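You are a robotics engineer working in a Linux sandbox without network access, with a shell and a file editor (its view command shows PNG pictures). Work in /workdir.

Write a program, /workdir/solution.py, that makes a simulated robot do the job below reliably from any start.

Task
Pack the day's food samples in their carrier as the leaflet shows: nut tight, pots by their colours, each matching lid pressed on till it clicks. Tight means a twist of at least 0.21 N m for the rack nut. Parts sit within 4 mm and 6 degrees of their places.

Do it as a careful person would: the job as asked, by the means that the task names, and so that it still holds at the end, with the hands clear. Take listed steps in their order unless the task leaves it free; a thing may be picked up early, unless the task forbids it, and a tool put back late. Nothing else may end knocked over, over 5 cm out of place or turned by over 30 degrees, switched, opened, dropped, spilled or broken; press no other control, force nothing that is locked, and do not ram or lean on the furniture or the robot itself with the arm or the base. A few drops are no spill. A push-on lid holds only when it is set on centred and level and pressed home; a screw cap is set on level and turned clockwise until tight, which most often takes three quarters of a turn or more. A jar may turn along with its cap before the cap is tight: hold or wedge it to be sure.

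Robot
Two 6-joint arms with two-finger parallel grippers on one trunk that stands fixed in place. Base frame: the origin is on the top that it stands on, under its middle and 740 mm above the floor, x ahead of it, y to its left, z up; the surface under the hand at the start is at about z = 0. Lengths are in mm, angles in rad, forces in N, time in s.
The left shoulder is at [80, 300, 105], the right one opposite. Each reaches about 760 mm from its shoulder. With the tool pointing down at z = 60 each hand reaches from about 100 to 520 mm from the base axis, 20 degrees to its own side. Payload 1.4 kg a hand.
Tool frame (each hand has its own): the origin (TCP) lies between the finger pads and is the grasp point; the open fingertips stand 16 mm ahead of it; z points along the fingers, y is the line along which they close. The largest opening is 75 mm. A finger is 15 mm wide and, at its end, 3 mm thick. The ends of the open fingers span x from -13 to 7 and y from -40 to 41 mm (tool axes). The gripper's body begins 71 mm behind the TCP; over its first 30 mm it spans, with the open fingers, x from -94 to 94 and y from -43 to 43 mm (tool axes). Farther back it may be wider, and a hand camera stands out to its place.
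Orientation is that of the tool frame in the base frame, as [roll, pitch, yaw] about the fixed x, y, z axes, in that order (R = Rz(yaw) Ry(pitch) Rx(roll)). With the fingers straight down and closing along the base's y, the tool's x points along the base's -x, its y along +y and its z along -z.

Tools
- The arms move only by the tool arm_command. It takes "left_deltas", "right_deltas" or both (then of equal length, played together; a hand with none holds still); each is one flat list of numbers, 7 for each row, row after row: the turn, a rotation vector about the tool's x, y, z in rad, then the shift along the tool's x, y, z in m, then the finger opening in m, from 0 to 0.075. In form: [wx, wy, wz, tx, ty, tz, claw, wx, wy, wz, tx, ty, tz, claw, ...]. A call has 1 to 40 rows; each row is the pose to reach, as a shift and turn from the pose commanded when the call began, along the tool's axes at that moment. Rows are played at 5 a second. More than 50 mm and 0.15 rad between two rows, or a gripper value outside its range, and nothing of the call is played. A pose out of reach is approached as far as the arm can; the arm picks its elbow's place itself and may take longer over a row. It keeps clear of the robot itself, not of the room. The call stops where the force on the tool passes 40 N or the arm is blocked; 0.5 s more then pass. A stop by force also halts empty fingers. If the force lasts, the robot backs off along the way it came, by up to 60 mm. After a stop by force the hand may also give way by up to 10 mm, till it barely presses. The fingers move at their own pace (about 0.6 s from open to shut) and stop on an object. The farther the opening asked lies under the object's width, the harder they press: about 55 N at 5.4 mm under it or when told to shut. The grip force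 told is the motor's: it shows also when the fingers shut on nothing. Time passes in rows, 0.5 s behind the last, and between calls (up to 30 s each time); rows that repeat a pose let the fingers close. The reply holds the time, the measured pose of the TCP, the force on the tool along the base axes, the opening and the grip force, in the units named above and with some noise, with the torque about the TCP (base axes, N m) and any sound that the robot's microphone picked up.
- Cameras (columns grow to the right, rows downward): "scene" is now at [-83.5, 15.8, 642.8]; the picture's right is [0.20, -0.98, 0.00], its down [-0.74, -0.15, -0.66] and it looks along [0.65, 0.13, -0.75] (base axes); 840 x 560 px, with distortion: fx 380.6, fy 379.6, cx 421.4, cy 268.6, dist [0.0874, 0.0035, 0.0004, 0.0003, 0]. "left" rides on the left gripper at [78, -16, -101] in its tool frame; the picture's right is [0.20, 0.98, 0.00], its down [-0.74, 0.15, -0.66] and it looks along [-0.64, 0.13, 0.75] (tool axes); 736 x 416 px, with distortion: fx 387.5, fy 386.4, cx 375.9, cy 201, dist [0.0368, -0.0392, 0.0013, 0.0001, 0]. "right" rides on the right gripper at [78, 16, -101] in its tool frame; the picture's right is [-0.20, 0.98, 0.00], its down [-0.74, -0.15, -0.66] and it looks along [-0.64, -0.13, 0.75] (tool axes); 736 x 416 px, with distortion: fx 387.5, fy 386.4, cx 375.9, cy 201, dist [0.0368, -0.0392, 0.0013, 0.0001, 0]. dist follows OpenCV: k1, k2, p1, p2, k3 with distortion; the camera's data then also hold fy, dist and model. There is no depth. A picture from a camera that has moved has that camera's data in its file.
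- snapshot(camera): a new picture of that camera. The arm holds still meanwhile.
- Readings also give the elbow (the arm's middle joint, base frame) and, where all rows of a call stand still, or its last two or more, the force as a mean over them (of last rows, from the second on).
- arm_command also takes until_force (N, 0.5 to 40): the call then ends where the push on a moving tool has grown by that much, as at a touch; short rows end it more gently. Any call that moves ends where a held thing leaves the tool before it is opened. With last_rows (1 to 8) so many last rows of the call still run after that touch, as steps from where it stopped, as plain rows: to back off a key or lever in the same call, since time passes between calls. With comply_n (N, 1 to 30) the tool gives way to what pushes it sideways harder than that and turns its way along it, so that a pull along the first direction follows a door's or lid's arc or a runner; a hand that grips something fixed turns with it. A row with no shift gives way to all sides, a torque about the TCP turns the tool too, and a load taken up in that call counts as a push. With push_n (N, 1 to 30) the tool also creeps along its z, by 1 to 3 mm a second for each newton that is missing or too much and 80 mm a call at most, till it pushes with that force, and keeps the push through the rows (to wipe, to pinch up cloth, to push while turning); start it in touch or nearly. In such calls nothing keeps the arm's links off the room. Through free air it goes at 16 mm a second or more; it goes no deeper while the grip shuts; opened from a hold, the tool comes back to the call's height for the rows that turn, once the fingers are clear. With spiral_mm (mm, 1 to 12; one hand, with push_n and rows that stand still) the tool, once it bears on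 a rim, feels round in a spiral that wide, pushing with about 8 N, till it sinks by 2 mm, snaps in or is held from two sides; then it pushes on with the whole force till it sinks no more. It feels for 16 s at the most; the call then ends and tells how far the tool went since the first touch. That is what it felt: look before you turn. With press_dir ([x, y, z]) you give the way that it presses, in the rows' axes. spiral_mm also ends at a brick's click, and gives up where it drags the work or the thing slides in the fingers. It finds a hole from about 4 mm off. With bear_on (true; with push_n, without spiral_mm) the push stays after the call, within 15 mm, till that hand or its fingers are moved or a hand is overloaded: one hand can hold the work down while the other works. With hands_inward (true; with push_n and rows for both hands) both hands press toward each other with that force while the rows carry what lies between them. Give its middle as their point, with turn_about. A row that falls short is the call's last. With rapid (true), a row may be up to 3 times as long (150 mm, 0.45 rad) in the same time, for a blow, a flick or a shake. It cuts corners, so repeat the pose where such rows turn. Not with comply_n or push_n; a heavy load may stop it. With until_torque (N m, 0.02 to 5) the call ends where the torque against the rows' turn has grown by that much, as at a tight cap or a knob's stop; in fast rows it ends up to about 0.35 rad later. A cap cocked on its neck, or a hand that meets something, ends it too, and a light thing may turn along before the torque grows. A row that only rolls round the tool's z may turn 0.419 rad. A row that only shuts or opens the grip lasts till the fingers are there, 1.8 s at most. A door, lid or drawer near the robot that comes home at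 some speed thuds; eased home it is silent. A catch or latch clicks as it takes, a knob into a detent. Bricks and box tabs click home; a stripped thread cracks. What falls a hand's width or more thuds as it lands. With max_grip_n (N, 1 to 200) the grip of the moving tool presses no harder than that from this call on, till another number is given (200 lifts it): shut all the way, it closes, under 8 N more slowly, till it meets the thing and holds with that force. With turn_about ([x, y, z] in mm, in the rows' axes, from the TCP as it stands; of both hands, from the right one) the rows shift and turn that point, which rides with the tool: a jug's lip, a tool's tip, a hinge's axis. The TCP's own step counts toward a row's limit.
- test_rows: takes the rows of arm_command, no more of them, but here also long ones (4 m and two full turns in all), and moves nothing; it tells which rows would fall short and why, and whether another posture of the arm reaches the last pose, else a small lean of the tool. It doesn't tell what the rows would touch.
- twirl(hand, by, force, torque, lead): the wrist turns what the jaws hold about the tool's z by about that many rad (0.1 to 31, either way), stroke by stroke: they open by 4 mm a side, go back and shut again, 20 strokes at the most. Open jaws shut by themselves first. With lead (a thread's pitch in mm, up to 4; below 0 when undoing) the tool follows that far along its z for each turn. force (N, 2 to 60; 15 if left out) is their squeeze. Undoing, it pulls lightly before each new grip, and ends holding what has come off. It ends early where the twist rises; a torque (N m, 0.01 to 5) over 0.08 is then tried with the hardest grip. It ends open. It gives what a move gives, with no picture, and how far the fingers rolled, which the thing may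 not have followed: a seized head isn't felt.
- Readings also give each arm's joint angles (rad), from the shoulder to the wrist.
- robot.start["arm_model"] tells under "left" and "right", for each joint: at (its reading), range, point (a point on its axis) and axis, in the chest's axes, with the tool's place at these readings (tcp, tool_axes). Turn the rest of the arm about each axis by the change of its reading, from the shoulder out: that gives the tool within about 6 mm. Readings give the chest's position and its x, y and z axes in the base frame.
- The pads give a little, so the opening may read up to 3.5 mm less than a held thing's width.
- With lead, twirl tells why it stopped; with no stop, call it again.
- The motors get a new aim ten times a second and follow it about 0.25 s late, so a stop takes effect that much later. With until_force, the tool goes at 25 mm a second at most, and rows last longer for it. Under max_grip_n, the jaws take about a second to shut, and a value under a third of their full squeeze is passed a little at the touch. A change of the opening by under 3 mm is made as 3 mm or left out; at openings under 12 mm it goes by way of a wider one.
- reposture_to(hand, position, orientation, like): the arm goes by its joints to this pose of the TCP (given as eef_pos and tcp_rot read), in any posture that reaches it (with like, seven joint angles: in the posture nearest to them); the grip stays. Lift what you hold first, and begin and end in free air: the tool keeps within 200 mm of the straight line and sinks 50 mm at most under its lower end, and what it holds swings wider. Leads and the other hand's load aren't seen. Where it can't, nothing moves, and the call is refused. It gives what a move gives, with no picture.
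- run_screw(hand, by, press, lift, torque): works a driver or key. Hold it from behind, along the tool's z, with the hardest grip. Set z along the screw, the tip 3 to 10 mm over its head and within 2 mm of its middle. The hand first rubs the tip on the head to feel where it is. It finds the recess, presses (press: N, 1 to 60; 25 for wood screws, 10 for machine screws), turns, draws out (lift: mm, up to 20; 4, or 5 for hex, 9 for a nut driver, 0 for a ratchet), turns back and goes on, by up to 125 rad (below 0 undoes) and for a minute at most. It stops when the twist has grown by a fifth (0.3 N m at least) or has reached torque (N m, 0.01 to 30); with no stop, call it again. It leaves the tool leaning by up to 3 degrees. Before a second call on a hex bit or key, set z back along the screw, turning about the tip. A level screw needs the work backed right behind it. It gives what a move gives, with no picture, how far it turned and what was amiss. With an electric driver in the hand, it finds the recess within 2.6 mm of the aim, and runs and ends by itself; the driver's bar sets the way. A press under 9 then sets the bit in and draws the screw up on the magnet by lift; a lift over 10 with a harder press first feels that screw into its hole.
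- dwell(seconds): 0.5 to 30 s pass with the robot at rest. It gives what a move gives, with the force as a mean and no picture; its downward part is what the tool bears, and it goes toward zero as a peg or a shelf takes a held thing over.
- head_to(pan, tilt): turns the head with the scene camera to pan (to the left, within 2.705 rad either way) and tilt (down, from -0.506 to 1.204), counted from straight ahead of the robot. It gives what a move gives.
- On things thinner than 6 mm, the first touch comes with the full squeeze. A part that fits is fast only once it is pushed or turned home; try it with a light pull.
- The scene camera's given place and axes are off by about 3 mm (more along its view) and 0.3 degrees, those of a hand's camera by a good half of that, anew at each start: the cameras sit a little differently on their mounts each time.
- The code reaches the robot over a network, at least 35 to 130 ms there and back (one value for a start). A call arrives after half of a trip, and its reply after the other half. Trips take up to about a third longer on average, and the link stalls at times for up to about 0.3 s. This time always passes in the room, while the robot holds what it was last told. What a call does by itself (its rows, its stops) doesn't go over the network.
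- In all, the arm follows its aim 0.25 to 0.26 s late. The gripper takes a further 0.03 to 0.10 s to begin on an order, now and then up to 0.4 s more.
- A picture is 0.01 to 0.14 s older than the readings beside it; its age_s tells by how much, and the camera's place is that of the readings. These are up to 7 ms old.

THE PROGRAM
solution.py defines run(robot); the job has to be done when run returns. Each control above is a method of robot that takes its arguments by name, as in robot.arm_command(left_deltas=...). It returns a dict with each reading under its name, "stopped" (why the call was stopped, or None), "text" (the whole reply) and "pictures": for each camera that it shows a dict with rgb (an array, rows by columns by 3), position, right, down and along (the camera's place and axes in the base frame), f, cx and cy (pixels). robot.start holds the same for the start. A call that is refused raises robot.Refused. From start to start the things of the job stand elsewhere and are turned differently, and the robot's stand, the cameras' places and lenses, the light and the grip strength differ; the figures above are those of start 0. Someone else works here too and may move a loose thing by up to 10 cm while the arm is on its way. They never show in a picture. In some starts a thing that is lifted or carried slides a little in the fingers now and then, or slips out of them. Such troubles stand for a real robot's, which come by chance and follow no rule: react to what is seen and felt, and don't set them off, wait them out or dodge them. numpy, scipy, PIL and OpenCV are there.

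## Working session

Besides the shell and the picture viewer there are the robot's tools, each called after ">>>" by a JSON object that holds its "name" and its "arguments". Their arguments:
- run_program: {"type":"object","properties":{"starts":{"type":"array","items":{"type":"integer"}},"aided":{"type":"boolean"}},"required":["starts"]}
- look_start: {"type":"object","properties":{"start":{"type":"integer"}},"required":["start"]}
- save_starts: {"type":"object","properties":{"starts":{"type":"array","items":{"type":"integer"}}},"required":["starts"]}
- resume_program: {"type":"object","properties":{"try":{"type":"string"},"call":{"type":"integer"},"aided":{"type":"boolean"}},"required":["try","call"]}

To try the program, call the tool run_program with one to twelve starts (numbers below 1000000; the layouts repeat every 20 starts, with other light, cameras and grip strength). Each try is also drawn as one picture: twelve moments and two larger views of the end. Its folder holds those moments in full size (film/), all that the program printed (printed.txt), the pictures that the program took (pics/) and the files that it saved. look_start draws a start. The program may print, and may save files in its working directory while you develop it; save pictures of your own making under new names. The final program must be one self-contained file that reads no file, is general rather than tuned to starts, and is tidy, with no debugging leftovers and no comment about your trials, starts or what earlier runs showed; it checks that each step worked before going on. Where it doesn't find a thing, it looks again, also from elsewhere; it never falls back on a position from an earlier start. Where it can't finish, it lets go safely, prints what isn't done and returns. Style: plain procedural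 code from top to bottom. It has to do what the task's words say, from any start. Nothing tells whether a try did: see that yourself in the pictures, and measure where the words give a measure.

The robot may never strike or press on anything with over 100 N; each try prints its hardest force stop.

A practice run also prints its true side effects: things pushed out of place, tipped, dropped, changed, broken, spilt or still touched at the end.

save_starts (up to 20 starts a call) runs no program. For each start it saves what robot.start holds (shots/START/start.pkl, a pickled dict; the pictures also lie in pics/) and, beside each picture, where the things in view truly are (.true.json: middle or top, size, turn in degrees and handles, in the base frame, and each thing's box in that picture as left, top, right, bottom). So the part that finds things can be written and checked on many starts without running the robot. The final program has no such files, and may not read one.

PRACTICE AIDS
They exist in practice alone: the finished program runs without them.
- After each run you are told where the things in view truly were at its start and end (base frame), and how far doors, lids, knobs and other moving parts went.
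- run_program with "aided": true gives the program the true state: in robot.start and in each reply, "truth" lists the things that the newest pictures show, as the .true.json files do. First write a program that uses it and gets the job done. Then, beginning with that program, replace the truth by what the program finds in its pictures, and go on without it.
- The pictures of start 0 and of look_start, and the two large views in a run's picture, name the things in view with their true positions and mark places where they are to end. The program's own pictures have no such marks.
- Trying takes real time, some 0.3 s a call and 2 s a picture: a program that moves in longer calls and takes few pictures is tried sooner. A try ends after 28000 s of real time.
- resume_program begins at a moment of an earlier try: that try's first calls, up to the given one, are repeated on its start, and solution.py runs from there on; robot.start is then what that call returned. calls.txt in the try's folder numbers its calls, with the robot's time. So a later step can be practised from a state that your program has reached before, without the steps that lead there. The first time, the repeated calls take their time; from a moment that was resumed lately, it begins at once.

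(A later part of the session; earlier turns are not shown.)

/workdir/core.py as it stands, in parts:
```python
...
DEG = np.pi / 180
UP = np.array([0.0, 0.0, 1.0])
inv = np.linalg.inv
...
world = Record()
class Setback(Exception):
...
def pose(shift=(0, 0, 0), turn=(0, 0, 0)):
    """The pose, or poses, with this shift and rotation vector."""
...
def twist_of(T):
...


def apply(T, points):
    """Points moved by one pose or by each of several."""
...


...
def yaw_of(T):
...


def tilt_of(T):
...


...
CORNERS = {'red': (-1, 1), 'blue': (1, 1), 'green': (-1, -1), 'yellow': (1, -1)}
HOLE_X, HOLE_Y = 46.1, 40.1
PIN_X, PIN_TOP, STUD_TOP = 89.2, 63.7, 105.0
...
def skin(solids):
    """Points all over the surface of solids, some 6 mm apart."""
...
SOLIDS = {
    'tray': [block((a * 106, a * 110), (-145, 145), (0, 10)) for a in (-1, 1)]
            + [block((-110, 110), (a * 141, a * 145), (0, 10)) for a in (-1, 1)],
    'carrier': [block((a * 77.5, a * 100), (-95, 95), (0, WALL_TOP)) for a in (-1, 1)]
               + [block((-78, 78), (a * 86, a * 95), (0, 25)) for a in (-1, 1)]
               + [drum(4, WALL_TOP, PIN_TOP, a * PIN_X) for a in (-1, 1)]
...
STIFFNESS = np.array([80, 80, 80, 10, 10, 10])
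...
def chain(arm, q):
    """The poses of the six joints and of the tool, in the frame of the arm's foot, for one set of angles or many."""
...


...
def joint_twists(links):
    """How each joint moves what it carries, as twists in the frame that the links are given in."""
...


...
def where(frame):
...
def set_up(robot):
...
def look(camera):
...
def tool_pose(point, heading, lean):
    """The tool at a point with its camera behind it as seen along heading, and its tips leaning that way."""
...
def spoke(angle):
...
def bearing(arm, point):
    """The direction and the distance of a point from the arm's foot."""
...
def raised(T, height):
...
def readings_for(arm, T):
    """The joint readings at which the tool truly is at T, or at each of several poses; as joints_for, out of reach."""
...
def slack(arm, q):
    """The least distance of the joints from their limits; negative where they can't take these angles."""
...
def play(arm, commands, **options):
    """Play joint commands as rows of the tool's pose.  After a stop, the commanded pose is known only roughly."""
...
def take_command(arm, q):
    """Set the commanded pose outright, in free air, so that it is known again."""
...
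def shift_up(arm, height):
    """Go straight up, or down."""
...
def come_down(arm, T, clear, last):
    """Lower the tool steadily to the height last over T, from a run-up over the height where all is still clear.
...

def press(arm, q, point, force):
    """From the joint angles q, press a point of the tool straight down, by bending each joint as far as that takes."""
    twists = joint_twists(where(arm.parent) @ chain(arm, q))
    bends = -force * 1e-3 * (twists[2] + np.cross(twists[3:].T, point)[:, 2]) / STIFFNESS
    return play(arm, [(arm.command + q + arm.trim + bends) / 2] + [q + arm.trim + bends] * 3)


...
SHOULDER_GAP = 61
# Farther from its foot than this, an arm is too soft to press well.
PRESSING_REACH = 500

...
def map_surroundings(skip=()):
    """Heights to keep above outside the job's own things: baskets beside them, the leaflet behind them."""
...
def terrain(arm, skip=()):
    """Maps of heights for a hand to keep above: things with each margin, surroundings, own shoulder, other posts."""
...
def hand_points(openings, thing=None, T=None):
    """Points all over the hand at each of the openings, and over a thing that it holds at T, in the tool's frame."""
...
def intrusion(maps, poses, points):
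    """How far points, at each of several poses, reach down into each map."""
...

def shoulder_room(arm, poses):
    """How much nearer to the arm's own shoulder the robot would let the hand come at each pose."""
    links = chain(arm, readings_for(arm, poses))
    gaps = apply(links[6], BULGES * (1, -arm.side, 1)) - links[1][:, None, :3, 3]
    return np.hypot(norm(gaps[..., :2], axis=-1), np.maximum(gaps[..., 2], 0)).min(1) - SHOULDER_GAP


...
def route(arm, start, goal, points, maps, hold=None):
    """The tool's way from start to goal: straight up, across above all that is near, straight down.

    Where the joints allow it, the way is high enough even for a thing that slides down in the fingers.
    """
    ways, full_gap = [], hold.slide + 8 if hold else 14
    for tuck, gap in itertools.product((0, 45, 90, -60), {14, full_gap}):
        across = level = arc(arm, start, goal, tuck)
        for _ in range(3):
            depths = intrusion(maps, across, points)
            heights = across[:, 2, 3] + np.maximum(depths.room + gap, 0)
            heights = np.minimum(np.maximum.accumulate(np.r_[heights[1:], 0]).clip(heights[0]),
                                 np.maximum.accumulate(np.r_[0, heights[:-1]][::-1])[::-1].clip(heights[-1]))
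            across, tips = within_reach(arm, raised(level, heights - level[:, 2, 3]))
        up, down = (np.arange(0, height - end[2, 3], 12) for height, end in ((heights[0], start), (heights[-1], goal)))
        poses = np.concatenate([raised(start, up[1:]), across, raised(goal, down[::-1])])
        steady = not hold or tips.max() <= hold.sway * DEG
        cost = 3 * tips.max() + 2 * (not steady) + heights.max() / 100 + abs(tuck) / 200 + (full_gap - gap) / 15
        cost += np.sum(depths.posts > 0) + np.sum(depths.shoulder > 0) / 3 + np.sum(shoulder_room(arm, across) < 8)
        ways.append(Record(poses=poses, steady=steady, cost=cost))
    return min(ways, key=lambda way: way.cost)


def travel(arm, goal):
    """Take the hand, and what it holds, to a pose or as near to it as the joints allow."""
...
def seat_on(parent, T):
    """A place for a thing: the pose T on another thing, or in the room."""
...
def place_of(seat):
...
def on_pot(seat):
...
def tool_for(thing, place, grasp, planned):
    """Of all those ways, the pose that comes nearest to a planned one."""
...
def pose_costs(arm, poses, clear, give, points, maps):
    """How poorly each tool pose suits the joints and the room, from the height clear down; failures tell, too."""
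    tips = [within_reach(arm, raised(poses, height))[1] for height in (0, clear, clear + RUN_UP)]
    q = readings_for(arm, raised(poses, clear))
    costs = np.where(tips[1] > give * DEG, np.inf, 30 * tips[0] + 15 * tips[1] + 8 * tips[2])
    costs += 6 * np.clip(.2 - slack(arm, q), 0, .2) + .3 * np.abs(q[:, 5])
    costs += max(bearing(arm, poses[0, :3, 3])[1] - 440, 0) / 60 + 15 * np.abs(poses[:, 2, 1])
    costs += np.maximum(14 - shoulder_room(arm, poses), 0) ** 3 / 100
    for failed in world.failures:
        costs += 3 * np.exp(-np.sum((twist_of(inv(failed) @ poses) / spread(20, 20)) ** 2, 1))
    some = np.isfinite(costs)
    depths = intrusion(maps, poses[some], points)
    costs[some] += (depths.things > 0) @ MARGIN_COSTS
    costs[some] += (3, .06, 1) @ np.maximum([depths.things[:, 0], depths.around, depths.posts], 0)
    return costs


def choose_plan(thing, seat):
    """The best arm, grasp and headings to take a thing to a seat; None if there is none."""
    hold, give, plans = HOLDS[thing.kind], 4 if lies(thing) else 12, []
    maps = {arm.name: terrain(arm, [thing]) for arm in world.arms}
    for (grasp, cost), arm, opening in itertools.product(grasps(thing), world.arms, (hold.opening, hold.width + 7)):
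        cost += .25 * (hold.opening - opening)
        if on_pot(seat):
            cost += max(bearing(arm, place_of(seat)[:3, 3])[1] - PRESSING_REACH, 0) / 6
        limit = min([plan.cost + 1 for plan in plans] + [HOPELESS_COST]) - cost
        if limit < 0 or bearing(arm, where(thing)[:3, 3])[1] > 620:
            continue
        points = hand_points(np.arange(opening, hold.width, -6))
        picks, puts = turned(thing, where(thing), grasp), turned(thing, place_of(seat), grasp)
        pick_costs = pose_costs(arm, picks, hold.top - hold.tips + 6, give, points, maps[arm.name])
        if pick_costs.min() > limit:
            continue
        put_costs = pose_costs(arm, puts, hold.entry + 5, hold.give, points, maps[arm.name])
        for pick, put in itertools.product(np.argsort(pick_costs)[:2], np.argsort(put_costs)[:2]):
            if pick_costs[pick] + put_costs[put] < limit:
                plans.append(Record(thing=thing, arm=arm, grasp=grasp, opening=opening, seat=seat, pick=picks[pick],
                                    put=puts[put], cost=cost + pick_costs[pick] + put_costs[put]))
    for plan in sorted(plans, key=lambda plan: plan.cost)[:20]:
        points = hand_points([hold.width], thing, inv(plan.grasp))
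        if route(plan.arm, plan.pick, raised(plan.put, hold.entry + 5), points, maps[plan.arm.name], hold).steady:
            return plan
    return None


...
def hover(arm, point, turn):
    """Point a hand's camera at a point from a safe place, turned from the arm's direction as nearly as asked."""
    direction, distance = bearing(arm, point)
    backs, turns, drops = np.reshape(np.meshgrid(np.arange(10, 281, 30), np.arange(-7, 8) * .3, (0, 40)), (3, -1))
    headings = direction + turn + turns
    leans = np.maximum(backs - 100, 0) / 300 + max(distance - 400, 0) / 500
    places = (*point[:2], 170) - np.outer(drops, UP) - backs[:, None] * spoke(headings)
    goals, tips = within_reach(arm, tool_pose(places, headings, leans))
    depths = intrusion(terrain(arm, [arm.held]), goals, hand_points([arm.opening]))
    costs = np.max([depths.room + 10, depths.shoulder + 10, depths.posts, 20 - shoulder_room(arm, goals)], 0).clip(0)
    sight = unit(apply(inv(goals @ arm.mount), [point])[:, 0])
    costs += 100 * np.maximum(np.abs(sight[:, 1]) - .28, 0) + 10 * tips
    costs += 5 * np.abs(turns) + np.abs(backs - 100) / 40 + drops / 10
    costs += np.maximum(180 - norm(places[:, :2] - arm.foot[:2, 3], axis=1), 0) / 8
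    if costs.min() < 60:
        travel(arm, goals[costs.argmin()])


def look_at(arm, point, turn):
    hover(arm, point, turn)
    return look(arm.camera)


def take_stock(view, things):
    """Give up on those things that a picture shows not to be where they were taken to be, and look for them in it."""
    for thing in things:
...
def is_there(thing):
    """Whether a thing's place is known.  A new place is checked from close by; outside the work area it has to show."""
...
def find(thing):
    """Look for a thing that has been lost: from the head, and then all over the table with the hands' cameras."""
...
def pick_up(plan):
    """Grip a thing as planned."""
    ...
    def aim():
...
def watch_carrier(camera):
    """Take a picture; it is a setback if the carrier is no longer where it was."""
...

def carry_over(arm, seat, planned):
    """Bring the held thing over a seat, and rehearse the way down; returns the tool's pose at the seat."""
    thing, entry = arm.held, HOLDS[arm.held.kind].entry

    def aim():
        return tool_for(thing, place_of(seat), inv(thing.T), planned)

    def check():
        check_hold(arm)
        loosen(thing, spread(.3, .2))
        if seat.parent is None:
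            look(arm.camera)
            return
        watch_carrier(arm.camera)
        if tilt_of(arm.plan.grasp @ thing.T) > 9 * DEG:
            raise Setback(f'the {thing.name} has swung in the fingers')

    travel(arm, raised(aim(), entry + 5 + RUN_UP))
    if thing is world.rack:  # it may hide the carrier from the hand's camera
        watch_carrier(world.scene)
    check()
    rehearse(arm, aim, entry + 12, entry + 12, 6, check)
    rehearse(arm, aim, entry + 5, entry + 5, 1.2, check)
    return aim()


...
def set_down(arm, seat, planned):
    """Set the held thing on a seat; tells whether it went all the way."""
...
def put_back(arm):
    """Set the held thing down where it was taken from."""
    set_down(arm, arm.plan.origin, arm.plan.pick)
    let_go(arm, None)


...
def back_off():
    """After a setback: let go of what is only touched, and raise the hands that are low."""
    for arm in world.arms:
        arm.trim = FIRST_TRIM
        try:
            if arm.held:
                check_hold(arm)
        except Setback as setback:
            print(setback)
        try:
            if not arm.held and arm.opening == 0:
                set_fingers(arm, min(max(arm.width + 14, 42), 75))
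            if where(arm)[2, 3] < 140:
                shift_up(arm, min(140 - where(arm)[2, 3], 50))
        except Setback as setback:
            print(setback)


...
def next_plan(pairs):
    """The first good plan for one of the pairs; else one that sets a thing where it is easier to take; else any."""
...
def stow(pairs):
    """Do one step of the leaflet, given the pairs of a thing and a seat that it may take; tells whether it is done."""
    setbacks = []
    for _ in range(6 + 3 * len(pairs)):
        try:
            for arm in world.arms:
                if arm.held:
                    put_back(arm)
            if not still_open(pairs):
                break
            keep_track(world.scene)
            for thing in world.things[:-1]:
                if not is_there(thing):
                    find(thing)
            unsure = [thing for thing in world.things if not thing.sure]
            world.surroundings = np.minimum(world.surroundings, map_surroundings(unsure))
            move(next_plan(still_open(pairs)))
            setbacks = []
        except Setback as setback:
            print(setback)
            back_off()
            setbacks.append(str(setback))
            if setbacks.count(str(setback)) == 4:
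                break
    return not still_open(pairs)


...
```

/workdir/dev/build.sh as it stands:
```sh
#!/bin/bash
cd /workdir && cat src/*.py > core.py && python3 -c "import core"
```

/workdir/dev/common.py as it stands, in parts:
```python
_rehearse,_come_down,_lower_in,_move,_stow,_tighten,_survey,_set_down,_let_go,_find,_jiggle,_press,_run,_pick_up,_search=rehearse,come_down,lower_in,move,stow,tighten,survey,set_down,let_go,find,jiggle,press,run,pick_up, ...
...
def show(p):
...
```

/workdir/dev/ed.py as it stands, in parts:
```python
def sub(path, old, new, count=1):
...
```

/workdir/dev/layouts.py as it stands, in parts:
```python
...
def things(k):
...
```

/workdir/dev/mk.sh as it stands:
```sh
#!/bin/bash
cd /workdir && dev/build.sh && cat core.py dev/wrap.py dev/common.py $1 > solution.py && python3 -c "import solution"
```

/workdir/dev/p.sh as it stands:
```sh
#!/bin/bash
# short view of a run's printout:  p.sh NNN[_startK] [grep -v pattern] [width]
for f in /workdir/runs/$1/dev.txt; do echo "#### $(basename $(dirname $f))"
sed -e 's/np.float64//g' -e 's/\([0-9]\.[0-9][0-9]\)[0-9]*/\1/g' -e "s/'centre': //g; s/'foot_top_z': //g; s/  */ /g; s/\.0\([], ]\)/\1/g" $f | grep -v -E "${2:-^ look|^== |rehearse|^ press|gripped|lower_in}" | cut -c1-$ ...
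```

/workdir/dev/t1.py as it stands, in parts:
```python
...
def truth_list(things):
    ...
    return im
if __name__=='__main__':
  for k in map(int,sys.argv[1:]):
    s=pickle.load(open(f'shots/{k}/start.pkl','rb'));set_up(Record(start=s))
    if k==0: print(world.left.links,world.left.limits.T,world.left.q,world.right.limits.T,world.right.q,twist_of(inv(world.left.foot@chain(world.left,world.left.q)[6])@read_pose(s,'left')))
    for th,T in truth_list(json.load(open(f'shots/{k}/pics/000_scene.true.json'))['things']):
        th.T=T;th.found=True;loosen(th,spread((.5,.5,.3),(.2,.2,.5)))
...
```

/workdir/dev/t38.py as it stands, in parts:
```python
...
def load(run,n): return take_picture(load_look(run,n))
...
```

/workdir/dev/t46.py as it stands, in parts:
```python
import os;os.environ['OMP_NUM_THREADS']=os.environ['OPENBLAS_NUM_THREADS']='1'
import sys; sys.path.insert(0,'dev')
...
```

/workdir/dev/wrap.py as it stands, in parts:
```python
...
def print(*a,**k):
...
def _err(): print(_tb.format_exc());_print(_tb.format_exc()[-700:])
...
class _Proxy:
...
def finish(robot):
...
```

```bash
cd /workdir; cat > /tmp/e.py <<'E'
import sys; sys.path.insert(0,'dev')
from ed import sub
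sub('src/e_move.py','''def press(arm, q, point, force):
    """From the joint angles q, press a point of the tool straight down, by bending each joint as far as that takes."""
    twists = joint_twists(where(arm.parent) @ chain(arm, q))
    bends = -force * 1e-3 * (twists[2] + np.cross(twists[3:].T, point)[:, 2]) / STIFFNESS
    return play(arm, [(arm.command + q + arm.trim + bends) / 2] + [q + arm.trim + bends] * 3)
''','''def pressing_command(arm, q, point, force):
    """The command that presses a point of the tool straight down from the angles q, by bending each joint enough."""
    twists = joint_twists(where(arm.parent) @ chain(arm, q))
    return q + arm.trim - force * 1e-3 * (twists[2] + np.cross(twists[3:].T, point)[:, 2]) / STIFFNESS


def press(arm, q, point, force):
    command = pressing_command(arm, q, point, force)
    return play(arm, [(arm.command + command) / 2] + [command] * 3)
''')
sub('src/f_plan.py','''# Farther from its foot than this, an arm is too soft to press well.
PRESSING_REACH = 500''','''# The force that a lid may take; farther from its foot than this reach, an arm is too soft to press well.
PRESSING_FORCE, PRESSING_REACH = 28, 500''')
sub('src/f_plan.py','''def shoulder_room(arm, poses):
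    """How much nearer to the arm's own shoulder the robot would let the hand come at each pose."""
    links = chain(arm, readings_for(arm, poses))
''','''def shoulder_room(arm, q):
    """How much nearer to the arm's own shoulder the robot would let the hand come, at each of many joint angles."""
    links = chain(arm, q)
''')
sub('src/f_plan.py','''        cost += np.sum(depths.posts > 0) + np.sum(depths.shoulder > 0) / 3 + np.sum(shoulder_room(arm, across) < 8)
''','''        cost += np.sum(depths.posts > 0) + np.sum(depths.shoulder > 0) / 3
        cost += np.sum(shoulder_room(arm, readings_for(arm, across)) < 8)
''')
sub('src/f_plan.py','np.maximum(14 - shoulder_room(arm, poses), 0)','np.maximum(14 - shoulder_room(arm, readings_for(arm, poses)), 0)')
sub('src/f_plan.py','''def choose_plan(thing, seat):''','''def pressing_costs(arm, poses, point):
    """How poorly each tool pose suits pressing: the command then lies well past it, and has to clear the shoulder."""
    commands = np.array([pressing_command(arm, q, point, PRESSING_FORCE) for q in readings_for(arm, poses)])
    return np.maximum(14 - shoulder_room(arm, commands), 0) ** 3 / 100


def choose_plan(thing, seat):''')
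sub('src/f_plan.py','''        put_costs = pose_costs(arm, puts, hold.entry + 5, hold.give, points, maps[arm.name])
''','''        put_costs = pose_costs(arm, puts, hold.entry + 5, hold.give, points, maps[arm.name])
        if on_pot(seat):
            put_costs += pressing_costs(arm, puts, place_of(seat)[:3, 3])
''')
sub('src/g_find.py','''    costs = np.max([depths.room + 10, depths.shoulder + 10, depths.posts, 20 - shoulder_room(arm, goals)], 0).clip(0)
''','''    room = shoulder_room(arm, readings_for(arm, goals))
    costs = np.max([depths.room + 10, depths.shoulder + 10, depths.posts, 20 - room], 0).clip(0)
''')
sub('src/h_job.py','''def carry_over(arm, seat, planned):''','''def has_room(arm, T):
    """Whether the hand can be at a pose, and open there to let go."""
    depths = intrusion(terrain(arm, [arm.held]), T[None], hand_points([arm.plan.opening]))
    return depths.things[0, 0] < 0 and slack(arm, readings_for(arm, T)) > .05


def carry_over(arm, seat, planned):''')
sub('src/h_job.py','''            look(arm.camera)
            return
        watch_carrier(arm.camera)
        if tilt_of(arm.plan.grasp @ thing.T) > 9 * DEG:
''','''            look(arm.camera)
        else:
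            watch_carrier(arm.camera)
        if tilt_of(arm.plan.grasp @ thing.T) > 9 * DEG and (seat.parent is not None or not has_room(arm, aim())):
''')
sub('src/h_job.py','''    """Set the held thing down where it was taken from."""
    set_down(arm, arm.plan.origin, arm.plan.pick)
''','''    """Set the held thing down where it was taken from; if it has swung, as level as the hand has room for."""
    thing, plan = arm.held, arm.plan
    plan.grasp = inv(thing.T)
    level = tool_for(thing, plan.origin.T, plan.grasp, plan.pick) @ thing.T
    places = level @ pose(turn=np.outer(np.linspace(0, 1, 7), twist_of(inv(level) @ plan.pick @ thing.T)[3:]))
    lows = apply(places, skin(SOLIDS[thing.kind]))[..., 2].min(1)
    places = raised(places, lows[0] - lows)
    place = next((T for T in places if has_room(arm, T @ plan.grasp)), places[-1])
    set_down(arm, seat_on(None, place), place @ plan.grasp)
''')
sub('src/h_job.py','''                shift_up(arm, min(140 - where(arm)[2, 3], 50))
''','''                shift_up(arm, min(140 - where(arm)[2, 3], 50))
            if not arm.tracked:
                take_command(arm, arm.command)
''')
sub('src/h_job.py','''            setbacks.append(str(setback))
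            if setbacks.count(str(setback)) == 4:
''','''            setbacks.append([sign for sign in str(setback) if sign.isalpha()])
            if setbacks.count(setbacks[-1]) == 4:
''')
E
python3 /tmp/e.py && dev/build.sh && python3 /tmp/unused.py && awk 'length>120' core.py
cat > dev/t51.py <<'E'
"""lid plans for carriers moved about, with the room left for the pressing command"""
import os;os.environ['OMP_NUM_THREADS']=os.environ['OPENBLAS_NUM_THREADS']='1'
import sys; sys.path.insert(0,'dev')
from t1 import *
import multiprocessing as mp
def one(arg):
    k,dx,dy,dyaw=arg
    s=pickle.load(open(f'shots/{k}/start.pkl','rb'));set_up(Record(start=s))
    tr=truth_list(json.load(open(f'shots/{k}/pics/000_scene.true.json'))['things'])
    for th,T in tr: th.T=T;th.found=True
    c=world.carrier;c.T=pose((dx,dy,0))@c.T@pose(turn=dyaw*UP);world.surroundings=map_surroundings()
    def put(th,parent,T): th.parent,th.T,th.found=parent,T,True
    for p,y in zip(world.packs,(-40,40)): put(p,c,pose((0,y,10)))
    put(world.rack,c,pose(50*UP));put(world.nut,c,pose(91*UP))
    for col,(a,b) in CORNERS.items(): put(world.pots[col],c,pose((a*HOLE_X,b*HOLE_Y,32)))
    pairs=sorted([(world.lids[col],seat_on(p,pose(60*UP))) for col,p in world.pots.items() if world.lids[col].found],key=lambda pr:-bearing(world.right,place_of(pr[1])[:3,3])[1]);out=[]
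    while pairs:
        try: p=next_plan(pairs)
        except Setback as e: out.append('NONE '+str(e));break
        a=p.arm;q=readings_for(a,p.put);room=shoulder_room(a,pressing_command(a,q,place_of(p.seat)[:3,3],28)[None])[0]
        out.append('%s %s r%.0f c%.1f room %.0f%s'%(p.thing.colour[0],a.name[0],bearing(a,p.put[:3,3])[1],p.cost,room,'' if on_pot(p.seat) else ' RELAY'))
        world.vacated.append(Record(kind='lid',seat=seat_on(None,where(p.thing))));put(p.thing,p.seat.parent,p.seat.T)
        if on_pot(p.seat): pairs=[x for x in pairs if x[0] is not p.thing]
        if len(out)>7: break
    return k,c.T[:2,3].round(),round(yaw_of(c.T)/DEG),' | '.join(out)
if __name__=='__main__':
    jobs=[(2011,-45,1,0),(2011,-70,0,0),(2011,-100,0,0),(2011,-60,20,.4),(2011,-80,30,-.3)]+[(k,-70,d,0) for k,d in((12,0),(2,20),(13,-20),(19,-30),(16,0),(7,-20),(3,0),(0,20))]
    with mp.Pool(2) as p:
        for r in p.imap(one,jobs): print(*r)
E
python3 dev/t51.py
```

```text
unused top []
dups []
2011 [254. 123.] 89 y l r265 c3.6 room 53 | b l r199 c3.9 room 18 | g r r439 c3.1 room 229 | r l r269 c1.7 room 111
2011 [229. 122.] 89 y l r244 c3.6 room 36 | b r r483 c3.4 room 275 | g r r424 c2.9 room 183 | r l r257 c1.6 room 101
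2011 [199. 122.] 89 y l r220 c3.7 room 20 | b l r163 c4.0 room 14 | g r r411 c3.0 room 172 | r l r243 c1.7 room 92
2011 [239. 142.] 112 y l r220 c3.7 room 30 | b l r179 c4.0 room 27 | g r r471 c3.5 room 229 | r l r267 c1.7 room 107
2011 [219. 152.] 72 y l r238 c3.8 room 45 | b l r161 c4.0 room 12 | g r r431 c3.0 room 194 | r l r208 c1.7 room 72
12 [257. 125.] -90 r l r270 c2.2 room 127 | g r r492 c4.5 room 280 | b r r444 c2.3 room 245 | y r r408 c1.9 room 232
2 [293. 122.] -3 b l r310 c4.7 room 97 | r l r232 c1.9 room 80 | y r r466 c3.0 room 272 | g r r426 c2.9 room 247
13 [193. -39.] 98 y r r354 c1.9 room 206 | b r r313 c2.0 room 176 | g r r284 c2.1 room 141 | r r r232 c1.3 room 94
19 [185. -57.] -160 g r r334 c2.5 room 198 | r r r286 c1.3 room 147 | y r r273 c1.4 room 140 | b r r212 c1.7 room 73
16 [163.  27.] -95 r r r396 c1.9 room 223 | g r r382 c2.8 room 198 | b r r306 c2.7 room 69 | y r r291 c1.4 room 149
7 [268. -42.] -10 b r r387 c1.9 room 208 | r r r348 c1.6 room 188 | y r r323 c1.6 room 162 | g r r275 c3.0 room 133
3 [165.  13.] 0 b r r382 c2.2 room 206 | r r r357 c1.8 room 203 | y r r312 c1.5 room 180 | g r r279 c2.1 room 163
0 [212.  80.] -82 r r r465 c2.9 room 246 | g r r428 c3.2 room 191 | b r r391 c2.2 room 190 | y r r348 c1.6 room 190
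```

```bash
cd /workdir; cat > dev/x61.py <<'E'
def swing_test(thing,arm,off,depth):
    arms=world.arms;world.arms=[arm];p=choose_plan(thing,seat_on(None,where(thing)));world.arms=arms
    show(p);pick_up(p)
    stud=apply(where(world.carrier),[(0,0,STUD_TOP)])[0];d=bearing(arm,stud)[0]
    place=pose(stud+off*spoke(d),d*UP);T=tool_for(thing,place,inv(thing.T),tool_pose(stud,d,0))
    travel(arm,raised(T,30));look(arm.camera);come_down(arm,T,6,6);come_down(arm,T,6,-depth);shift_up(arm,50)
    for k in range(5):
        try:
            if arm.held: print('PUT BACK',k,'swing %.0f'%(tilt_of(p.grasp@thing.T)/DEG));put_back(arm);print('lean %.0f'%(180-tilt_of(where(arm))/DEG))
        except Setback as e: print('setback',e);back_off()
    if not is_there(thing): find(thing)
    tr(thing)
def pack_carrier():
    for th,arm,off,depth in ((world.lids['blue'],world.left,22,20),(world.lids['red'],world.right,-22,20),(world.nut,world.right,13,10),(world.pots['green'],world.right,19,14),(world.lids['yellow'],world.right,22,26)):
        try: swing_test(th,arm,off,depth)
        except Setback as e: print('TEST FAILED',e);back_off()
    return []
E
dev/mk.sh dev/x61.py
```

```text
(no output)
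```

>>> {"name": "run_program", "arguments": {"starts": [2011,2012,2008], "aided": true}}

```text
start 2011: the program ran to its end; ended at 522 s after 176 calls; force stops 0; side effects: none; picture: runs/061_start2011/film.png
truly, at the start (base frame, mm): sample carrier middle [299.0, 122.0, 53.0], turned 89.0 degrees; cold pack middle [248.0, 368.0, 15.0], turned -88.0 degrees; cold pack middle [320.0, 370.0, 15.0], turned -88.0 degrees; pot rack middle [430.0, 374.0, 33.0], turned -88.0 degrees; lentil sample pot middle [375.0, -189.0, 37.0], turned -88.0 degrees; omelette sample pot middle [243.0, -114.0, 37.0], turned -88.0 degrees; salad sample pot middle [373.0, -109.0, 37.0], turned -88.0 degrees; custard sample pot middle [246.0, -194.0, 37.0], turned -88.0 degrees; rack nut middle [229.0, -59.0, 11.0], turned 3.0 degrees; red pot lid middle [306.0, -71.0, 10.0], turned -88.0 degrees; blue pot lid middle [441.0, -56.0, 10.0], turned -88.0 degrees; green pot lid middle [445.0, -186.0, 10.0], turned -88.0 degrees; yellow pot lid middle [309.0, -156.0, 10.0], turned -88.0 degrees; cold pack tray middle [360.0, 372.0, 6.0], turned -88.0 degrees; red napkin middle [323.0, -395.0, 25.0], its own corners [[270.0, -303.0, 6.0], [270.0, -448.0, 7.0], [350.0, -487.0, 49.0], [384.0, -307.0, 6.0]], 35% lying open; cane basket middle [295.0, -378.0, 20.0], turned -90.0 degrees
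truly, at the end (base frame, mm): sample carrier middle [299.0, 122.0, 53.0], turned 89.0 degrees; cold pack middle [248.0, 368.0, 15.0], turned -88.0 degrees; cold pack middle [320.0, 370.0, 15.0], turned -88.0 degrees; pot rack middle [430.0, 374.0, 33.0], turned -88.0 degrees; lentil sample pot middle [376.0, -189.0, 37.0], turned -88.0 degrees; omelette sample pot middle [243.0, -114.0, 37.0], turned -88.0 degrees; salad sample pot middle [372.0, -109.0, 37.0], turned -88.0 degrees; custard sample pot middle [246.0, -194.0, 37.0], turned -88.0 degrees; rack nut middle [228.0, -61.0, 11.0], turned 4.0 degrees; red pot lid middle [306.0, -73.0, 10.0], turned -88.0 degrees; blue pot lid middle [433.0, -49.0, 10.0], turned -90.0 degrees; green pot lid middle [445.0, -186.0, 10.0], turned -88.0 degrees; yellow pot lid middle [309.0, -156.0, 10.0], turned -88.0 degrees; red napkin middle [323.0, -395.0, 25.0], its own corners [[270.0, -303.0, 6.0], [270.0, -448.0, 7.0], [350.0, -487.0, 49.0], [384.0, -307.0, 6.0]], 35% lying open; cane basket middle [295.0, -378.0, 20.0], turned -90.0 degrees; cold pack tray middle [360.0, 372.0, 6.0], turned -88.0 degrees

start 2012: the program ran to its end; ended at 523 s after 175 calls; force stops 0; side effects: none; picture: runs/061_start2012/film.png
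truly, at the start (base frame, mm): sample carrier middle [327.0, 125.0, 53.0], turned -90.0 degrees; cold pack middle [244.0, 369.0, 15.0], turned -91.0 degrees; cold pack middle [316.0, 368.0, 15.0], turned -91.0 degrees; pot rack middle [426.0, 366.0, 33.0], turned -91.0 degrees; lentil sample pot middle [390.0, -200.0, 37.0], turned -90.0 degrees; omelette sample pot middle [260.0, -120.0, 37.0], turned -90.0 degrees; salad sample pot middle [390.0, -120.0, 37.0], turned -90.0 degrees; custard sample pot middle [260.0, -200.0, 37.0], turned -90.0 degrees; rack nut middle [260.0, -55.0, 11.0], turned -90.0 degrees; red pot lid middle [325.0, -80.0, 10.0], turned -90.0 degrees; blue pot lid middle [406.0, -49.0, 10.0], turned 150.0 degrees; green pot lid middle [481.0, -151.0, 10.0], turned -61.0 degrees; yellow pot lid middle [325.0, -165.0, 10.0], turned -90.0 degrees; cold pack tray middle [356.0, 367.0, 6.0], turned -91.0 degrees; red napkin middle [323.0, -395.0, 25.0], its own corners [[270.0, -303.0, 6.0], [270.0, -448.0, 7.0], [350.0, -487.0, 49.0], [384.0, -307.0, 6.0]], 35% lying open; cane basket middle [295.0, -378.0, 20.0], turned -90.0 degrees
truly, at the end (base frame, mm): sample carrier middle [327.0, 125.0, 53.0], turned -90.0 degrees; cold pack middle [244.0, 369.0, 15.0], turned -91.0 degrees; cold pack middle [316.0, 368.0, 15.0], turned -91.0 degrees; pot rack middle [426.0, 366.0, 33.0], turned -91.0 degrees; lentil sample pot middle [390.0, -200.0, 37.0], turned -90.0 degrees; omelette sample pot middle [260.0, -120.0, 37.0], turned -90.0 degrees; salad sample pot middle [390.0, -120.0, 37.0], turned -90.0 degrees; custard sample pot middle [260.0, -200.0, 37.0], turned -90.0 degrees; rack nut middle [259.0, -57.0, 11.0], turned -90.0 degrees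; red pot lid middle [325.0, -82.0, 10.0], turned -90.0 degrees; blue pot lid middle [407.0, -47.0, 13.0], turned 151.0 degrees; green pot lid middle [481.0, -151.0, 10.0], turned -61.0 degrees; yellow pot lid middle [328.0, -164.0, 10.0], turned -90.0 degrees; red napkin middle [323.0, -395.0, 25.0], its own corners [[270.0, -303.0, 6.0], [270.0, -448.0, 7.0], [350.0, -487.0, 49.0], [384.0, -307.0, 6.0]], 35% lying open; cane basket middle [295.0, -378.0, 20.0], turned -90.0 degrees; cold pack tray middle [356.0, 367.0, 6.0], turned -91.0 degrees

start 2008: the program ran to its end; ended at 557 s after 183 calls; force stops 0; side effects: none; picture: runs/061_start2008/film.png
truly, at the start (base frame, mm): sample carrier middle [268.0, 24.0, 53.0], turned -102.0 degrees; cold pack middle [203.0, 270.0, 15.0], turned -90.0 degrees; cold pack middle [275.0, 270.0, 15.0], turned -90.0 degrees; pot rack middle [385.0, 270.0, 33.0], turned -90.0 degrees; lentil sample pot middle [340.0, -300.0, 37.0], turned -90.0 degrees; omelette sample pot middle [210.0, -220.0, 37.0], turned -90.0 degrees; salad sample pot middle [340.0, -220.0, 37.0], turned -90.0 degrees; custard sample pot middle [210.0, -300.0, 37.0], turned -90.0 degrees; rack nut middle [210.0, -155.0, 11.0], turned -90.0 degrees; red pot lid middle [275.0, -180.0, 10.0], turned -90.0 degrees; blue pot lid middle [430.0, -184.0, 10.0], turned -179.0 degrees; green pot lid middle [410.0, -300.0, 10.0], turned -90.0 degrees; yellow pot lid middle [275.0, -265.0, 10.0], turned -90.0 degrees; cold pack tray middle [315.0, 270.0, 6.0], turned -90.0 degrees; sample pot tray middle [315.0, -230.0, 5.0], turned -90.0 degrees; teal t-shirt middle [407.0, 509.0, 48.0], its own corners (two of the hem, then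 the upper outer ends) [[416.0, 415.0, 8.0], [389.0, 519.0, 6.0], [536.0, 428.0, 16.0], [348.0, 440.0, 5.0]], the middle of its top edge [440.0, 619.0, 9.0], 12% lying open
truly, at the end (base frame, mm): sample carrier middle [268.0, 24.0, 53.0], turned -102.0 degrees; cold pack middle [203.0, 270.0, 15.0], turned -90.0 degrees; cold pack middle [275.0, 270.0, 15.0], turned -90.0 degrees; pot rack middle [385.0, 270.0, 33.0], turned -90.0 degrees; lentil sample pot middle [340.0, -300.0, 37.0], turned -90.0 degrees; omelette sample pot middle [210.0, -220.0, 37.0], turned -90.0 degrees; salad sample pot middle [376.0, -62.0, 22.0], turned -12.0 degrees; custard sample pot middle [210.0, -300.0, 37.0], turned -90.0 degrees; rack nut middle [209.0, -157.0, 11.0], turned -91.0 degrees; red pot lid middle [275.0, -180.0, 10.0], turned -90.0 degrees; blue pot lid middle [425.0, -186.0, 10.0], turned 177.0 degrees; green pot lid middle [410.0, -300.0, 10.0], turned -90.0 degrees; yellow pot lid middle [270.0, -266.0, 10.0], turned -86.0 degrees; red napkin middle [273.0, -495.0, 25.0], its own corners [[220.0, -403.0, 6.0], [220.0, -548.0, 7.0], [300.0, -587.0, 49.0], [334.0, -407.0, 6.0]], 35% lying open; cane basket middle [245.0, -478.0, 20.0], turned -90.0 degrees; teal t-shirt middle [407.0, 509.0, 48.0], its own corners (two of the hem, then the upper outer ends) [[416.0, 415.0, 8.0], [389.0, 519.0, 6.0], [536.0, 428.0, 16.0], [348.0, 440.0, 5.0]], the middle of its top edge [440.0, 619.0, 9.0], 12% lying open
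```

```bash
cd /workdir; dev/p.sh '061*' '^ look|^== |rehearse|gripped' 170
```

```text
#### 061_start2008
PLAN blue lid left open 64 lean 40 shift -9 z24 pick r603 h 40 put r601 h -21 cost 32.3 tip 4 top 65 RELAY
PUT BACK 0 swing 1
 lower_in left 13.1 off [ 0.7 -2.3 13.1]
JIGGLE blue lid 2
 lower_in left 12.9 off [ 3. -3.7 12.9]
JIGGLE blue lid 4
 lower_in left -0.8 off [-5.3 -1.7 -0.8]
 placed [4.9 3.3 0.3] tilt 0.4 NOT SEATED blue lid: true [425, -186] z[4, 16] yaw 177 tilt 0
lean 41
 blue lid: true [425, -186] z[4, 16] yaw 177 tilt 0 est [ 427.9 -183. 3.8] yaw 160.4
PLAN red lid right open 64 lean -5 shift 1 z18 pick r251 h 66 put r251 h 66 cost 1 tip 0 top 37 RELAY
PUT BACK 0 swing 1
 lower_in left 0.9 off [-0.1 0.1 0.9]
 placed [ 0.4 0.4 -1.1] tilt 0.7 NOT SEATED red lid: true [275, -180] z[4, 16] yaw -90 tilt 0
lean 7
 red lid: true [275, -180] z[4, 16] yaw -90 tilt 0 est [ 278.8 -178.4 5.8] yaw 153.5
PLAN nut right open 42 lean 0 shift -0 z18 pick r213 h -1 put r213 h -1 cost 0.7 tip 0 top 38 RELAY
PUT BACK 0 swing 1
 lower_in left -0.6 off [-1.2 -0.9 -0.6]
 placed [-0.3 4.7 -0.7] tilt 0.5 NOT SEATED nut: true [209, -157] z[4, 18] yaw -91 tilt 0
lean 1
 nut: true [209, -157] z[4, 18] yaw -91 tilt 0 est [ 211.8 -156.7 3.2] yaw 154.3
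PLAN green pot right open 62 lean 0 shift -0 z52 pick r300 h -8 put r300 h -8 cost 0.1 tip 0 top 90 RELAY
 [139 arm_command t=415] stopped in row 16 (right hand): the held thing left the tool; the commanded pose is now the measured one | stopped in row 16 (right hand): the he
TEST FAILED stopped in row 16 (right hand): the held thing left the tool; the commanded pose is now the measured one
PLAN yellow lid right open 64 lean 20 shift -4 z19 pick r217 h -14 put r217 h -14 cost 1.2 tip 0 top 36 RELAY
PUT BACK 0 swing 0
setback the yellow lid has swung in the fingers
PUT BACK 1 swing 31
 lower_in left 0.4 off [-2. 0.1 0.4]
setback the yellow lid did not stay
FIND yellow lid
 yellow lid: true [270, -266] z[4, 16] yaw -86 tilt 0 est [ 272.9 -264.1 5. ] yaw 143.2
 yellow lid: true [270, -266] z[4, 16] yaw -86 tilt 0 est [ 272.9 -264.1 5. ] yaw 143.2
The carrier is packed.
END calls 183 t 557.1 cpu 94
#### 061_start2011
PLAN blue lid left open 64 lean 20 shift -4 z19 pick r517 h -6 put r517 h -6 cost 4.6 tip 0 top 37 RELAY
PUT BACK 0 swing 0
setback the blue lid has swung in the fingers
PUT BACK 1 swing 44
 lower_in left -0.1 off [ 0.2 0.9 -0.1]
 placed [ 8.9 -7. -0.9] tilt 0.4 NOT SEATED blue lid: true [433, -49] z[4, 16] yaw -90 tilt 0
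lean 20
 blue lid: true [433, -49] z[4, 16] yaw -90 tilt 0 est [434.9 -45. 2.9] yaw 173.0
PLAN red lid right open 64 lean -5 shift 1 z18 pick r340 h 54 put r340 h 54 cost 0.8 tip 0 top 36 RELAY
PUT BACK 0 swing 1
 lower_in left 0.1 off [-0. -1.5 0.1]
 placed [-2.2 1.7 0.9] tilt 0.4 NOT SEATED red lid: true [306, -73] z[4, 16] yaw -88 tilt 0
lean 5
 red lid: true [306, -73] z[4, 16] yaw -88 tilt 0 est [309.3 -69.3 4.6] yaw 163.0
PLAN nut right open 42 lean -5 shift 1 z25 pick r301 h -6 put r301 h -6 cost 3.1 tip 0 top 54 RELAY
PUT BACK 0 swing 1
 lower_in left -0.4 off [-0.5 -1. -0.4]
 placed [ 1.5 2.1 -0.2] tilt 0.8 SITS nut: true [228, -61] z[4, 18] yaw 4 tilt 0
lean 4
 nut: true [228, -61] z[4, 18] yaw 4 tilt 0 est [230.5 -56.7 3.4] yaw 170.0
PLAN green pot right open 62 lean 5 shift -0 z52 pick r370 h -2 put r370 h -2 cost 0.3 tip 0 top 90 RELAY
PUT BACK 0 swing 0
 lower_in left 0.5 off [-0.2 0.3 0.5]
 placed [0.1 0. 0.1] tilt 0.3 SITS green pot: true [372, -109] z[4, 70] yaw -88 tilt 0
lean 4
 green pot: true [372, -109] z[4, 70] yaw -88 tilt 0 est [ 375.1 -105.2 4.2] yaw 161.3
PLAN yellow lid right open 64 lean 20 shift -4 z19 pick r289 h -21 put r289 h -21 cost 3.9 tip 0 top 47 RELAY
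PUT BACK 0 swing 1
 lower_in left 0.5 off [-0.6 0. 0.5]
 placed [1.4 0.6 0.6] tilt 0.8 NOT SEATED yellow lid: true [309, -156] z[4, 16] yaw -88 tilt 0
lean 21
 yellow lid: true [309, -156] z[4, 16] yaw -88 tilt 0 est [ 310.8 -152.5 4.3] yaw 160.2
The carrier is packed.
END calls 176 t 521.7 cpu 82
#### 061_start2012
PLAN blue lid left open 64 lean 15 shift -3 z19 pick r491 h -48 put r491 h -48 cost 3 tip 0 top 47 RELAY
PUT BACK 0 swing 0
setback the blue lid has swung in the fingers
PUT BACK 1 swing 30
 lower_in left 0.2 off [0.2 0.1 0.2]
 placed [1.3 1.1 2.5] tilt 7.6 NOT SEATED blue lid: true [407, -47] z[3, 23] yaw 151 tilt 7
lean 35
 blue lid: true [407, -47] z[3, 23] yaw 151 tilt 7 est [405.2 -50.8 6.2] yaw 173.8
PLAN red lid right open 64 lean 0 shift -0 z18 pick r341 h 54 put r341 h 54 cost 0.6 tip 0 top 36 RELAY
PUT BACK 0 swing 1
 lower_in left 0.3 off [ 0.2 -1.5 0.3]
 placed [-2.5 2.6 0.6] tilt 0.3 NOT SEATED red lid: true [325, -82] z[4, 16] yaw -90 tilt 0
lean 1
 red lid: true [325, -82] z[4, 16] yaw -90 tilt 0 est [324.8 -86. 4.3] yaw 162.8
PLAN nut right open 42 lean 5 shift -1 z19 pick r312 h 9 put r312 h 9 cost 0.5 tip 0 top 39 RELAY
PUT BACK 0 swing 0
 lower_in left -0.4 off [-1.2 -1. -0.4]
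 placed [ 0.4 2.1 -0.9] tilt 0.5 SITS nut: true [259, -57] z[4, 18] yaw -90 tilt 0
lean 5
 nut: true [259, -57] z[4, 18] yaw -90 tilt 0 est [259.5 -60.9 2.9] yaw 171.9
PLAN green pot right open 62 lean 10 shift -0 z53 pick r372 h -6 put r372 h -6 cost 0.5 tip 1 top 91 RELAY
PUT BACK 0 swing 0
 lower_in left 0.1 off [0.1 0.9 0.1]
 placed [-0.7 -1.5 -0.3] tilt 0.4 SITS green pot: true [390, -120] z[4, 70] yaw -90 tilt 0
lean 9
 green pot: true [390, -120] z[4, 70] yaw -90 tilt 0 est [ 389.5 -123.3 4.3] yaw 157.7
PLAN yellow lid right open 64 lean 20 shift -4 z19 pick r292 h -28 put r292 h -28 cost 1.9 tip 0 top 39 RELAY
PUT BACK 0 swing 1
setback the yellow lid has swung in the fingers
PUT BACK 1 swing 18
 lower_in left 0.8 off [2.3 0.8 0.8]
 placed [-1.8 -1.9 0.7] tilt 1.6 NOT SEATED yellow lid: true [328, -164] z[4, 16] yaw -90 tilt 0
lean 34
 yellow lid: true [328, -164] z[4, 16] yaw -90 tilt 0 est [ 327.4 -168.1 4.8] yaw 153.6
The carrier is packed.
END calls 175 t 522.9 cpu 79
```

```bash
cd /workdir; cat > dev/x62.py <<'E'
def run(robot):
    robot=_Proxy(robot);robot.start=_pk.load(open('/workdir/shots/2011/start.pkl','rb'))
    try: _run(robot)
    except Exception: _err()
    finish(robot)
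E
dev/mk.sh dev/x62.py
```

```text
(no output)
```

>>> {"name": "resume_program", "arguments": {"try": "058_start2011", "call": 11, "aided": true}}

```text
start 2011: the program ran to its end; ended at 1255 s after 436 calls; force stops 0; side effects: none; picture: runs/062_start2011/film.png
truly, at the start (base frame, mm): sample carrier middle [299.0, 122.0, 53.0], turned 89.0 degrees; cold pack middle [248.0, 368.0, 15.0], turned -88.0 degrees; cold pack middle [320.0, 370.0, 15.0], turned -88.0 degrees; pot rack middle [430.0, 374.0, 33.0], turned -88.0 degrees; lentil sample pot middle [375.0, -189.0, 37.0], turned -88.0 degrees; omelette sample pot middle [243.0, -114.0, 37.0], turned -88.0 degrees; salad sample pot middle [373.0, -109.0, 37.0], turned -88.0 degrees; custard sample pot middle [246.0, -194.0, 37.0], turned -88.0 degrees; rack nut middle [229.0, -59.0, 11.0], turned 3.0 degrees; red pot lid middle [306.0, -71.0, 10.0], turned -88.0 degrees; blue pot lid middle [441.0, -56.0, 10.0], turned -88.0 degrees; green pot lid middle [445.0, -186.0, 10.0], turned -88.0 degrees; yellow pot lid middle [309.0, -156.0, 10.0], turned -88.0 degrees; cold pack tray middle [360.0, 372.0, 6.0], turned -88.0 degrees; red napkin middle [323.0, -395.0, 25.0], its own corners [[270.0, -303.0, 6.0], [270.0, -448.0, 7.0], [350.0, -487.0, 49.0], [384.0, -307.0, 6.0]], 35% lying open; cane basket middle [295.0, -378.0, 20.0], turned -90.0 degrees
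truly, at the end (base frame, mm): sample carrier middle [233.0, 144.0, 53.0], turned 89.0 degrees; cold pack middle [193.0, 144.0, 21.0], turned -91.0 degrees; cold pack middle [271.0, 142.0, 21.0], turned -91.0 degrees; pot rack middle [232.0, 144.0, 71.0], turned -91.0 degrees; lentil sample pot middle [192.0, 97.0, 65.0], turned -42.0 degrees; omelette sample pot middle [193.0, 189.0, 65.0], turned -64.0 degrees; salad sample pot middle [270.0, 96.0, 65.0], turned -22.0 degrees; custard sample pot middle [273.0, 188.0, 65.0], turned -4.0 degrees; rack nut middle [233.0, 144.0, 98.0], turned -135.0 degrees; red pot lid middle [192.0, 97.0, 97.0], turned -56.0 degrees; blue pot lid middle [193.0, 189.0, 97.0], turned -65.0 degrees; green pot lid middle [270.0, 96.0, 97.0], turned 23.0 degrees; yellow pot lid middle [273.0, 188.0, 97.0], turned -71.0 degrees; red napkin middle [323.0, -395.0, 25.0], its own corners [[270.0, -303.0, 6.0], [270.0, -448.0, 7.0], [350.0, -487.0, 49.0], [384.0, -307.0, 6.0]], 35% lying open; cane basket middle [295.0, -378.0, 20.0], turned -90.0 degrees; cold pack tray middle [360.0, 372.0, 6.0], turned -88.0 degrees
```

```bash
cd /workdir; dev/p.sh '062*' '^ look|^== |rehearse|gripped|lower_in|^ twists|^ press (12|16|0) ' 150 | tail -45
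```

```text
#### 062_start2011
PLAN cold pack 1 left open 68 lean 0 shift 24 z25 pick r281 h 72 put r254 h 120 cost 3.4 tip 0 top 146 
JIGGLE cold pack 1 2
 placed [-0.2 1.2 -0.8] tilt 0.6 SITS cold pack 1: true [271, 143] z[10, 32] yaw -91 tilt 0
PLAN cold pack 2 left open 68 lean 0 shift 24 z25 pick r199 h-101 put r224 h -39 cost 1.4 tip 0 top 150 
 placed [-1. -0.3 -0.9] tilt 0.4 SITS cold pack 2: true [193, 144] z[10, 32] yaw -91 tilt 0
PLAN rack left open 46 lean 0 shift -0 z26 pick r383 h -10 put r235 h 40 cost 1.7 tip 4 top 172 
 placed [0.3 0.6 0.5] tilt 0.1 SITS rack: true [232, 144] z[50, 91] yaw -91 tilt 0
PLAN nut left open 42 lean -25 shift 4 z19 pick r396 h-117 put r235 h 110 cost 2.9 tip 16 top 144 
 placed [ 0. 0.4 -0.1] tilt 0.3 SITS nut: true [232, 144] z[98, 112] yaw -107 tilt 0
TIGHTEN left 0 204
 nut: true [233, 144] z[91, 105] yaw -135 tilt 0 est [239.4 146.4 90.5] yaw 60.6
 carrier: true [233, 144] z[0, 105] yaw 89 tilt 0 est [239.6 146.3 -0.2] yaw 89.0
PLAN yellow pot left open 62 lean 25 shift -1 z53 pick r527 h -4 put r245 h 38 cost 3 tip 4 top 157 
 placed [ 0.7 -0.5 0.6] tilt 0.5 SITS yellow pot: true [273, 189] z[32, 98] yaw -5 tilt 0
PLAN blue pot left open 62 lean 10 shift -0 z53 pick r453 h -1 put r176 h -5 cost 0.8 tip 2 top 195 
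 placed [-0.5 -0.4 0.1] tilt 0.3 SITS blue pot: true [194, 190] z[32, 98] yaw -64 tilt 0
PLAN green pot right open 62 lean 20 shift -1 z53 pick r372 h 1 put r454 h 38 cost 1.5 tip 0 top 145 
 placed [-0. 1.5 -0. ] tilt 0.2 SITS green pot: true [271, 97] z[32, 98] yaw -22 tilt 0
PLAN red pot right open 62 lean 10 shift -0 z53 pick r341 h -7 put r423 h -12 cost 0.9 tip 2 top 154 
 placed [-1.4 -0.2 0.5] tilt 0 SITS red pot: true [193, 97] z[32, 98] yaw -42 tilt 0
PLAN yellow lid left open 64 lean 20 shift -4 z19 pick r518 h 7 put r242 h -10 cost 3.9 tip 0 top 131 
JIGGLE yellow lid 2
 press 20 [2.6, -0.2, 18.8] [-3. 0. 5. 7. -2. 2.]
 [346 arm_command t=1032] None | heard: snap
 press 24 [3.5, -0.8, 19.6] [-4. 7. 14. 6. -2. 2.]
 placed [ 1. -0.3 -1.1] tilt 0.5 SITS yellow lid: true [273, 188] z[91, 103] yaw -71 tilt 0
PLAN blue lid left open 64 lean 20 shift -4 z19 pick r522 h 5 put r174 h 24 cost 4 tip 0 top 142 
 press 20 [1.5, -2.1, 17] [ 3. -5. 13. 2. 2. 5.]
 [370 arm_command t=1085] None | heard: snap
 press 24 [2.1, -0.7, 18.2] [-1. -5. 17. 1. 1. 4.]
 placed [ 1.9 0.6 -0.3] tilt 0.9 SITS blue lid: true [193, 189] z[91, 103] yaw -65 tilt 0
PLAN green lid right open 64 lean 20 shift -4 z19 pick r408 h -85 put r449 h -20 cost 3.6 tip 0 top 131 
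 press 20 [1.3, 0.7, 19.5] [ 3. 7. -1. 9. 5. -5.]
 [401 arm_command t=1160] None | heard: snap
 press 24 [-0.1, 0.3, 21.5] [ 2. 10. 8. 12. 4. -3.]
 placed [ 0. 0.3 -1.3] tilt 0.6 SITS green lid: true [270, 96] z[91, 103] yaw 23 tilt 0
PLAN red lid left open 64 lean 0 shift -0 z18 pick r448 h -55 put r245 h -24 cost 1.9 tip 1 top 130 
 press 20 [1.4, -2.4, 17.6] [-0. 2. 2. -2. 2. -1.]
 [428 arm_command t=1237] None | heard: snap
 press 24 [0.1, 0.6, 18.9] [-1. 5. 6. -7. 2. -3.]
 placed [-0. -0.7 -0.5] tilt 0.6 SITS red lid: true [192, 97] z[91, 103] yaw -56 tilt 0
The carrier is packed.
END calls 436 t 1255.2 cpu 157
```

```bash
cd /workdir; rm -rf /tmp/src_ctx13b; cp -r src /tmp/src_ctx13b; cp core.py /tmp/clean_v4.py; dev/mk.sh dev/x0.py; df -h /workdir | tail -1
```

```text
/dev/vda        252G   57G   25G  70% /
```

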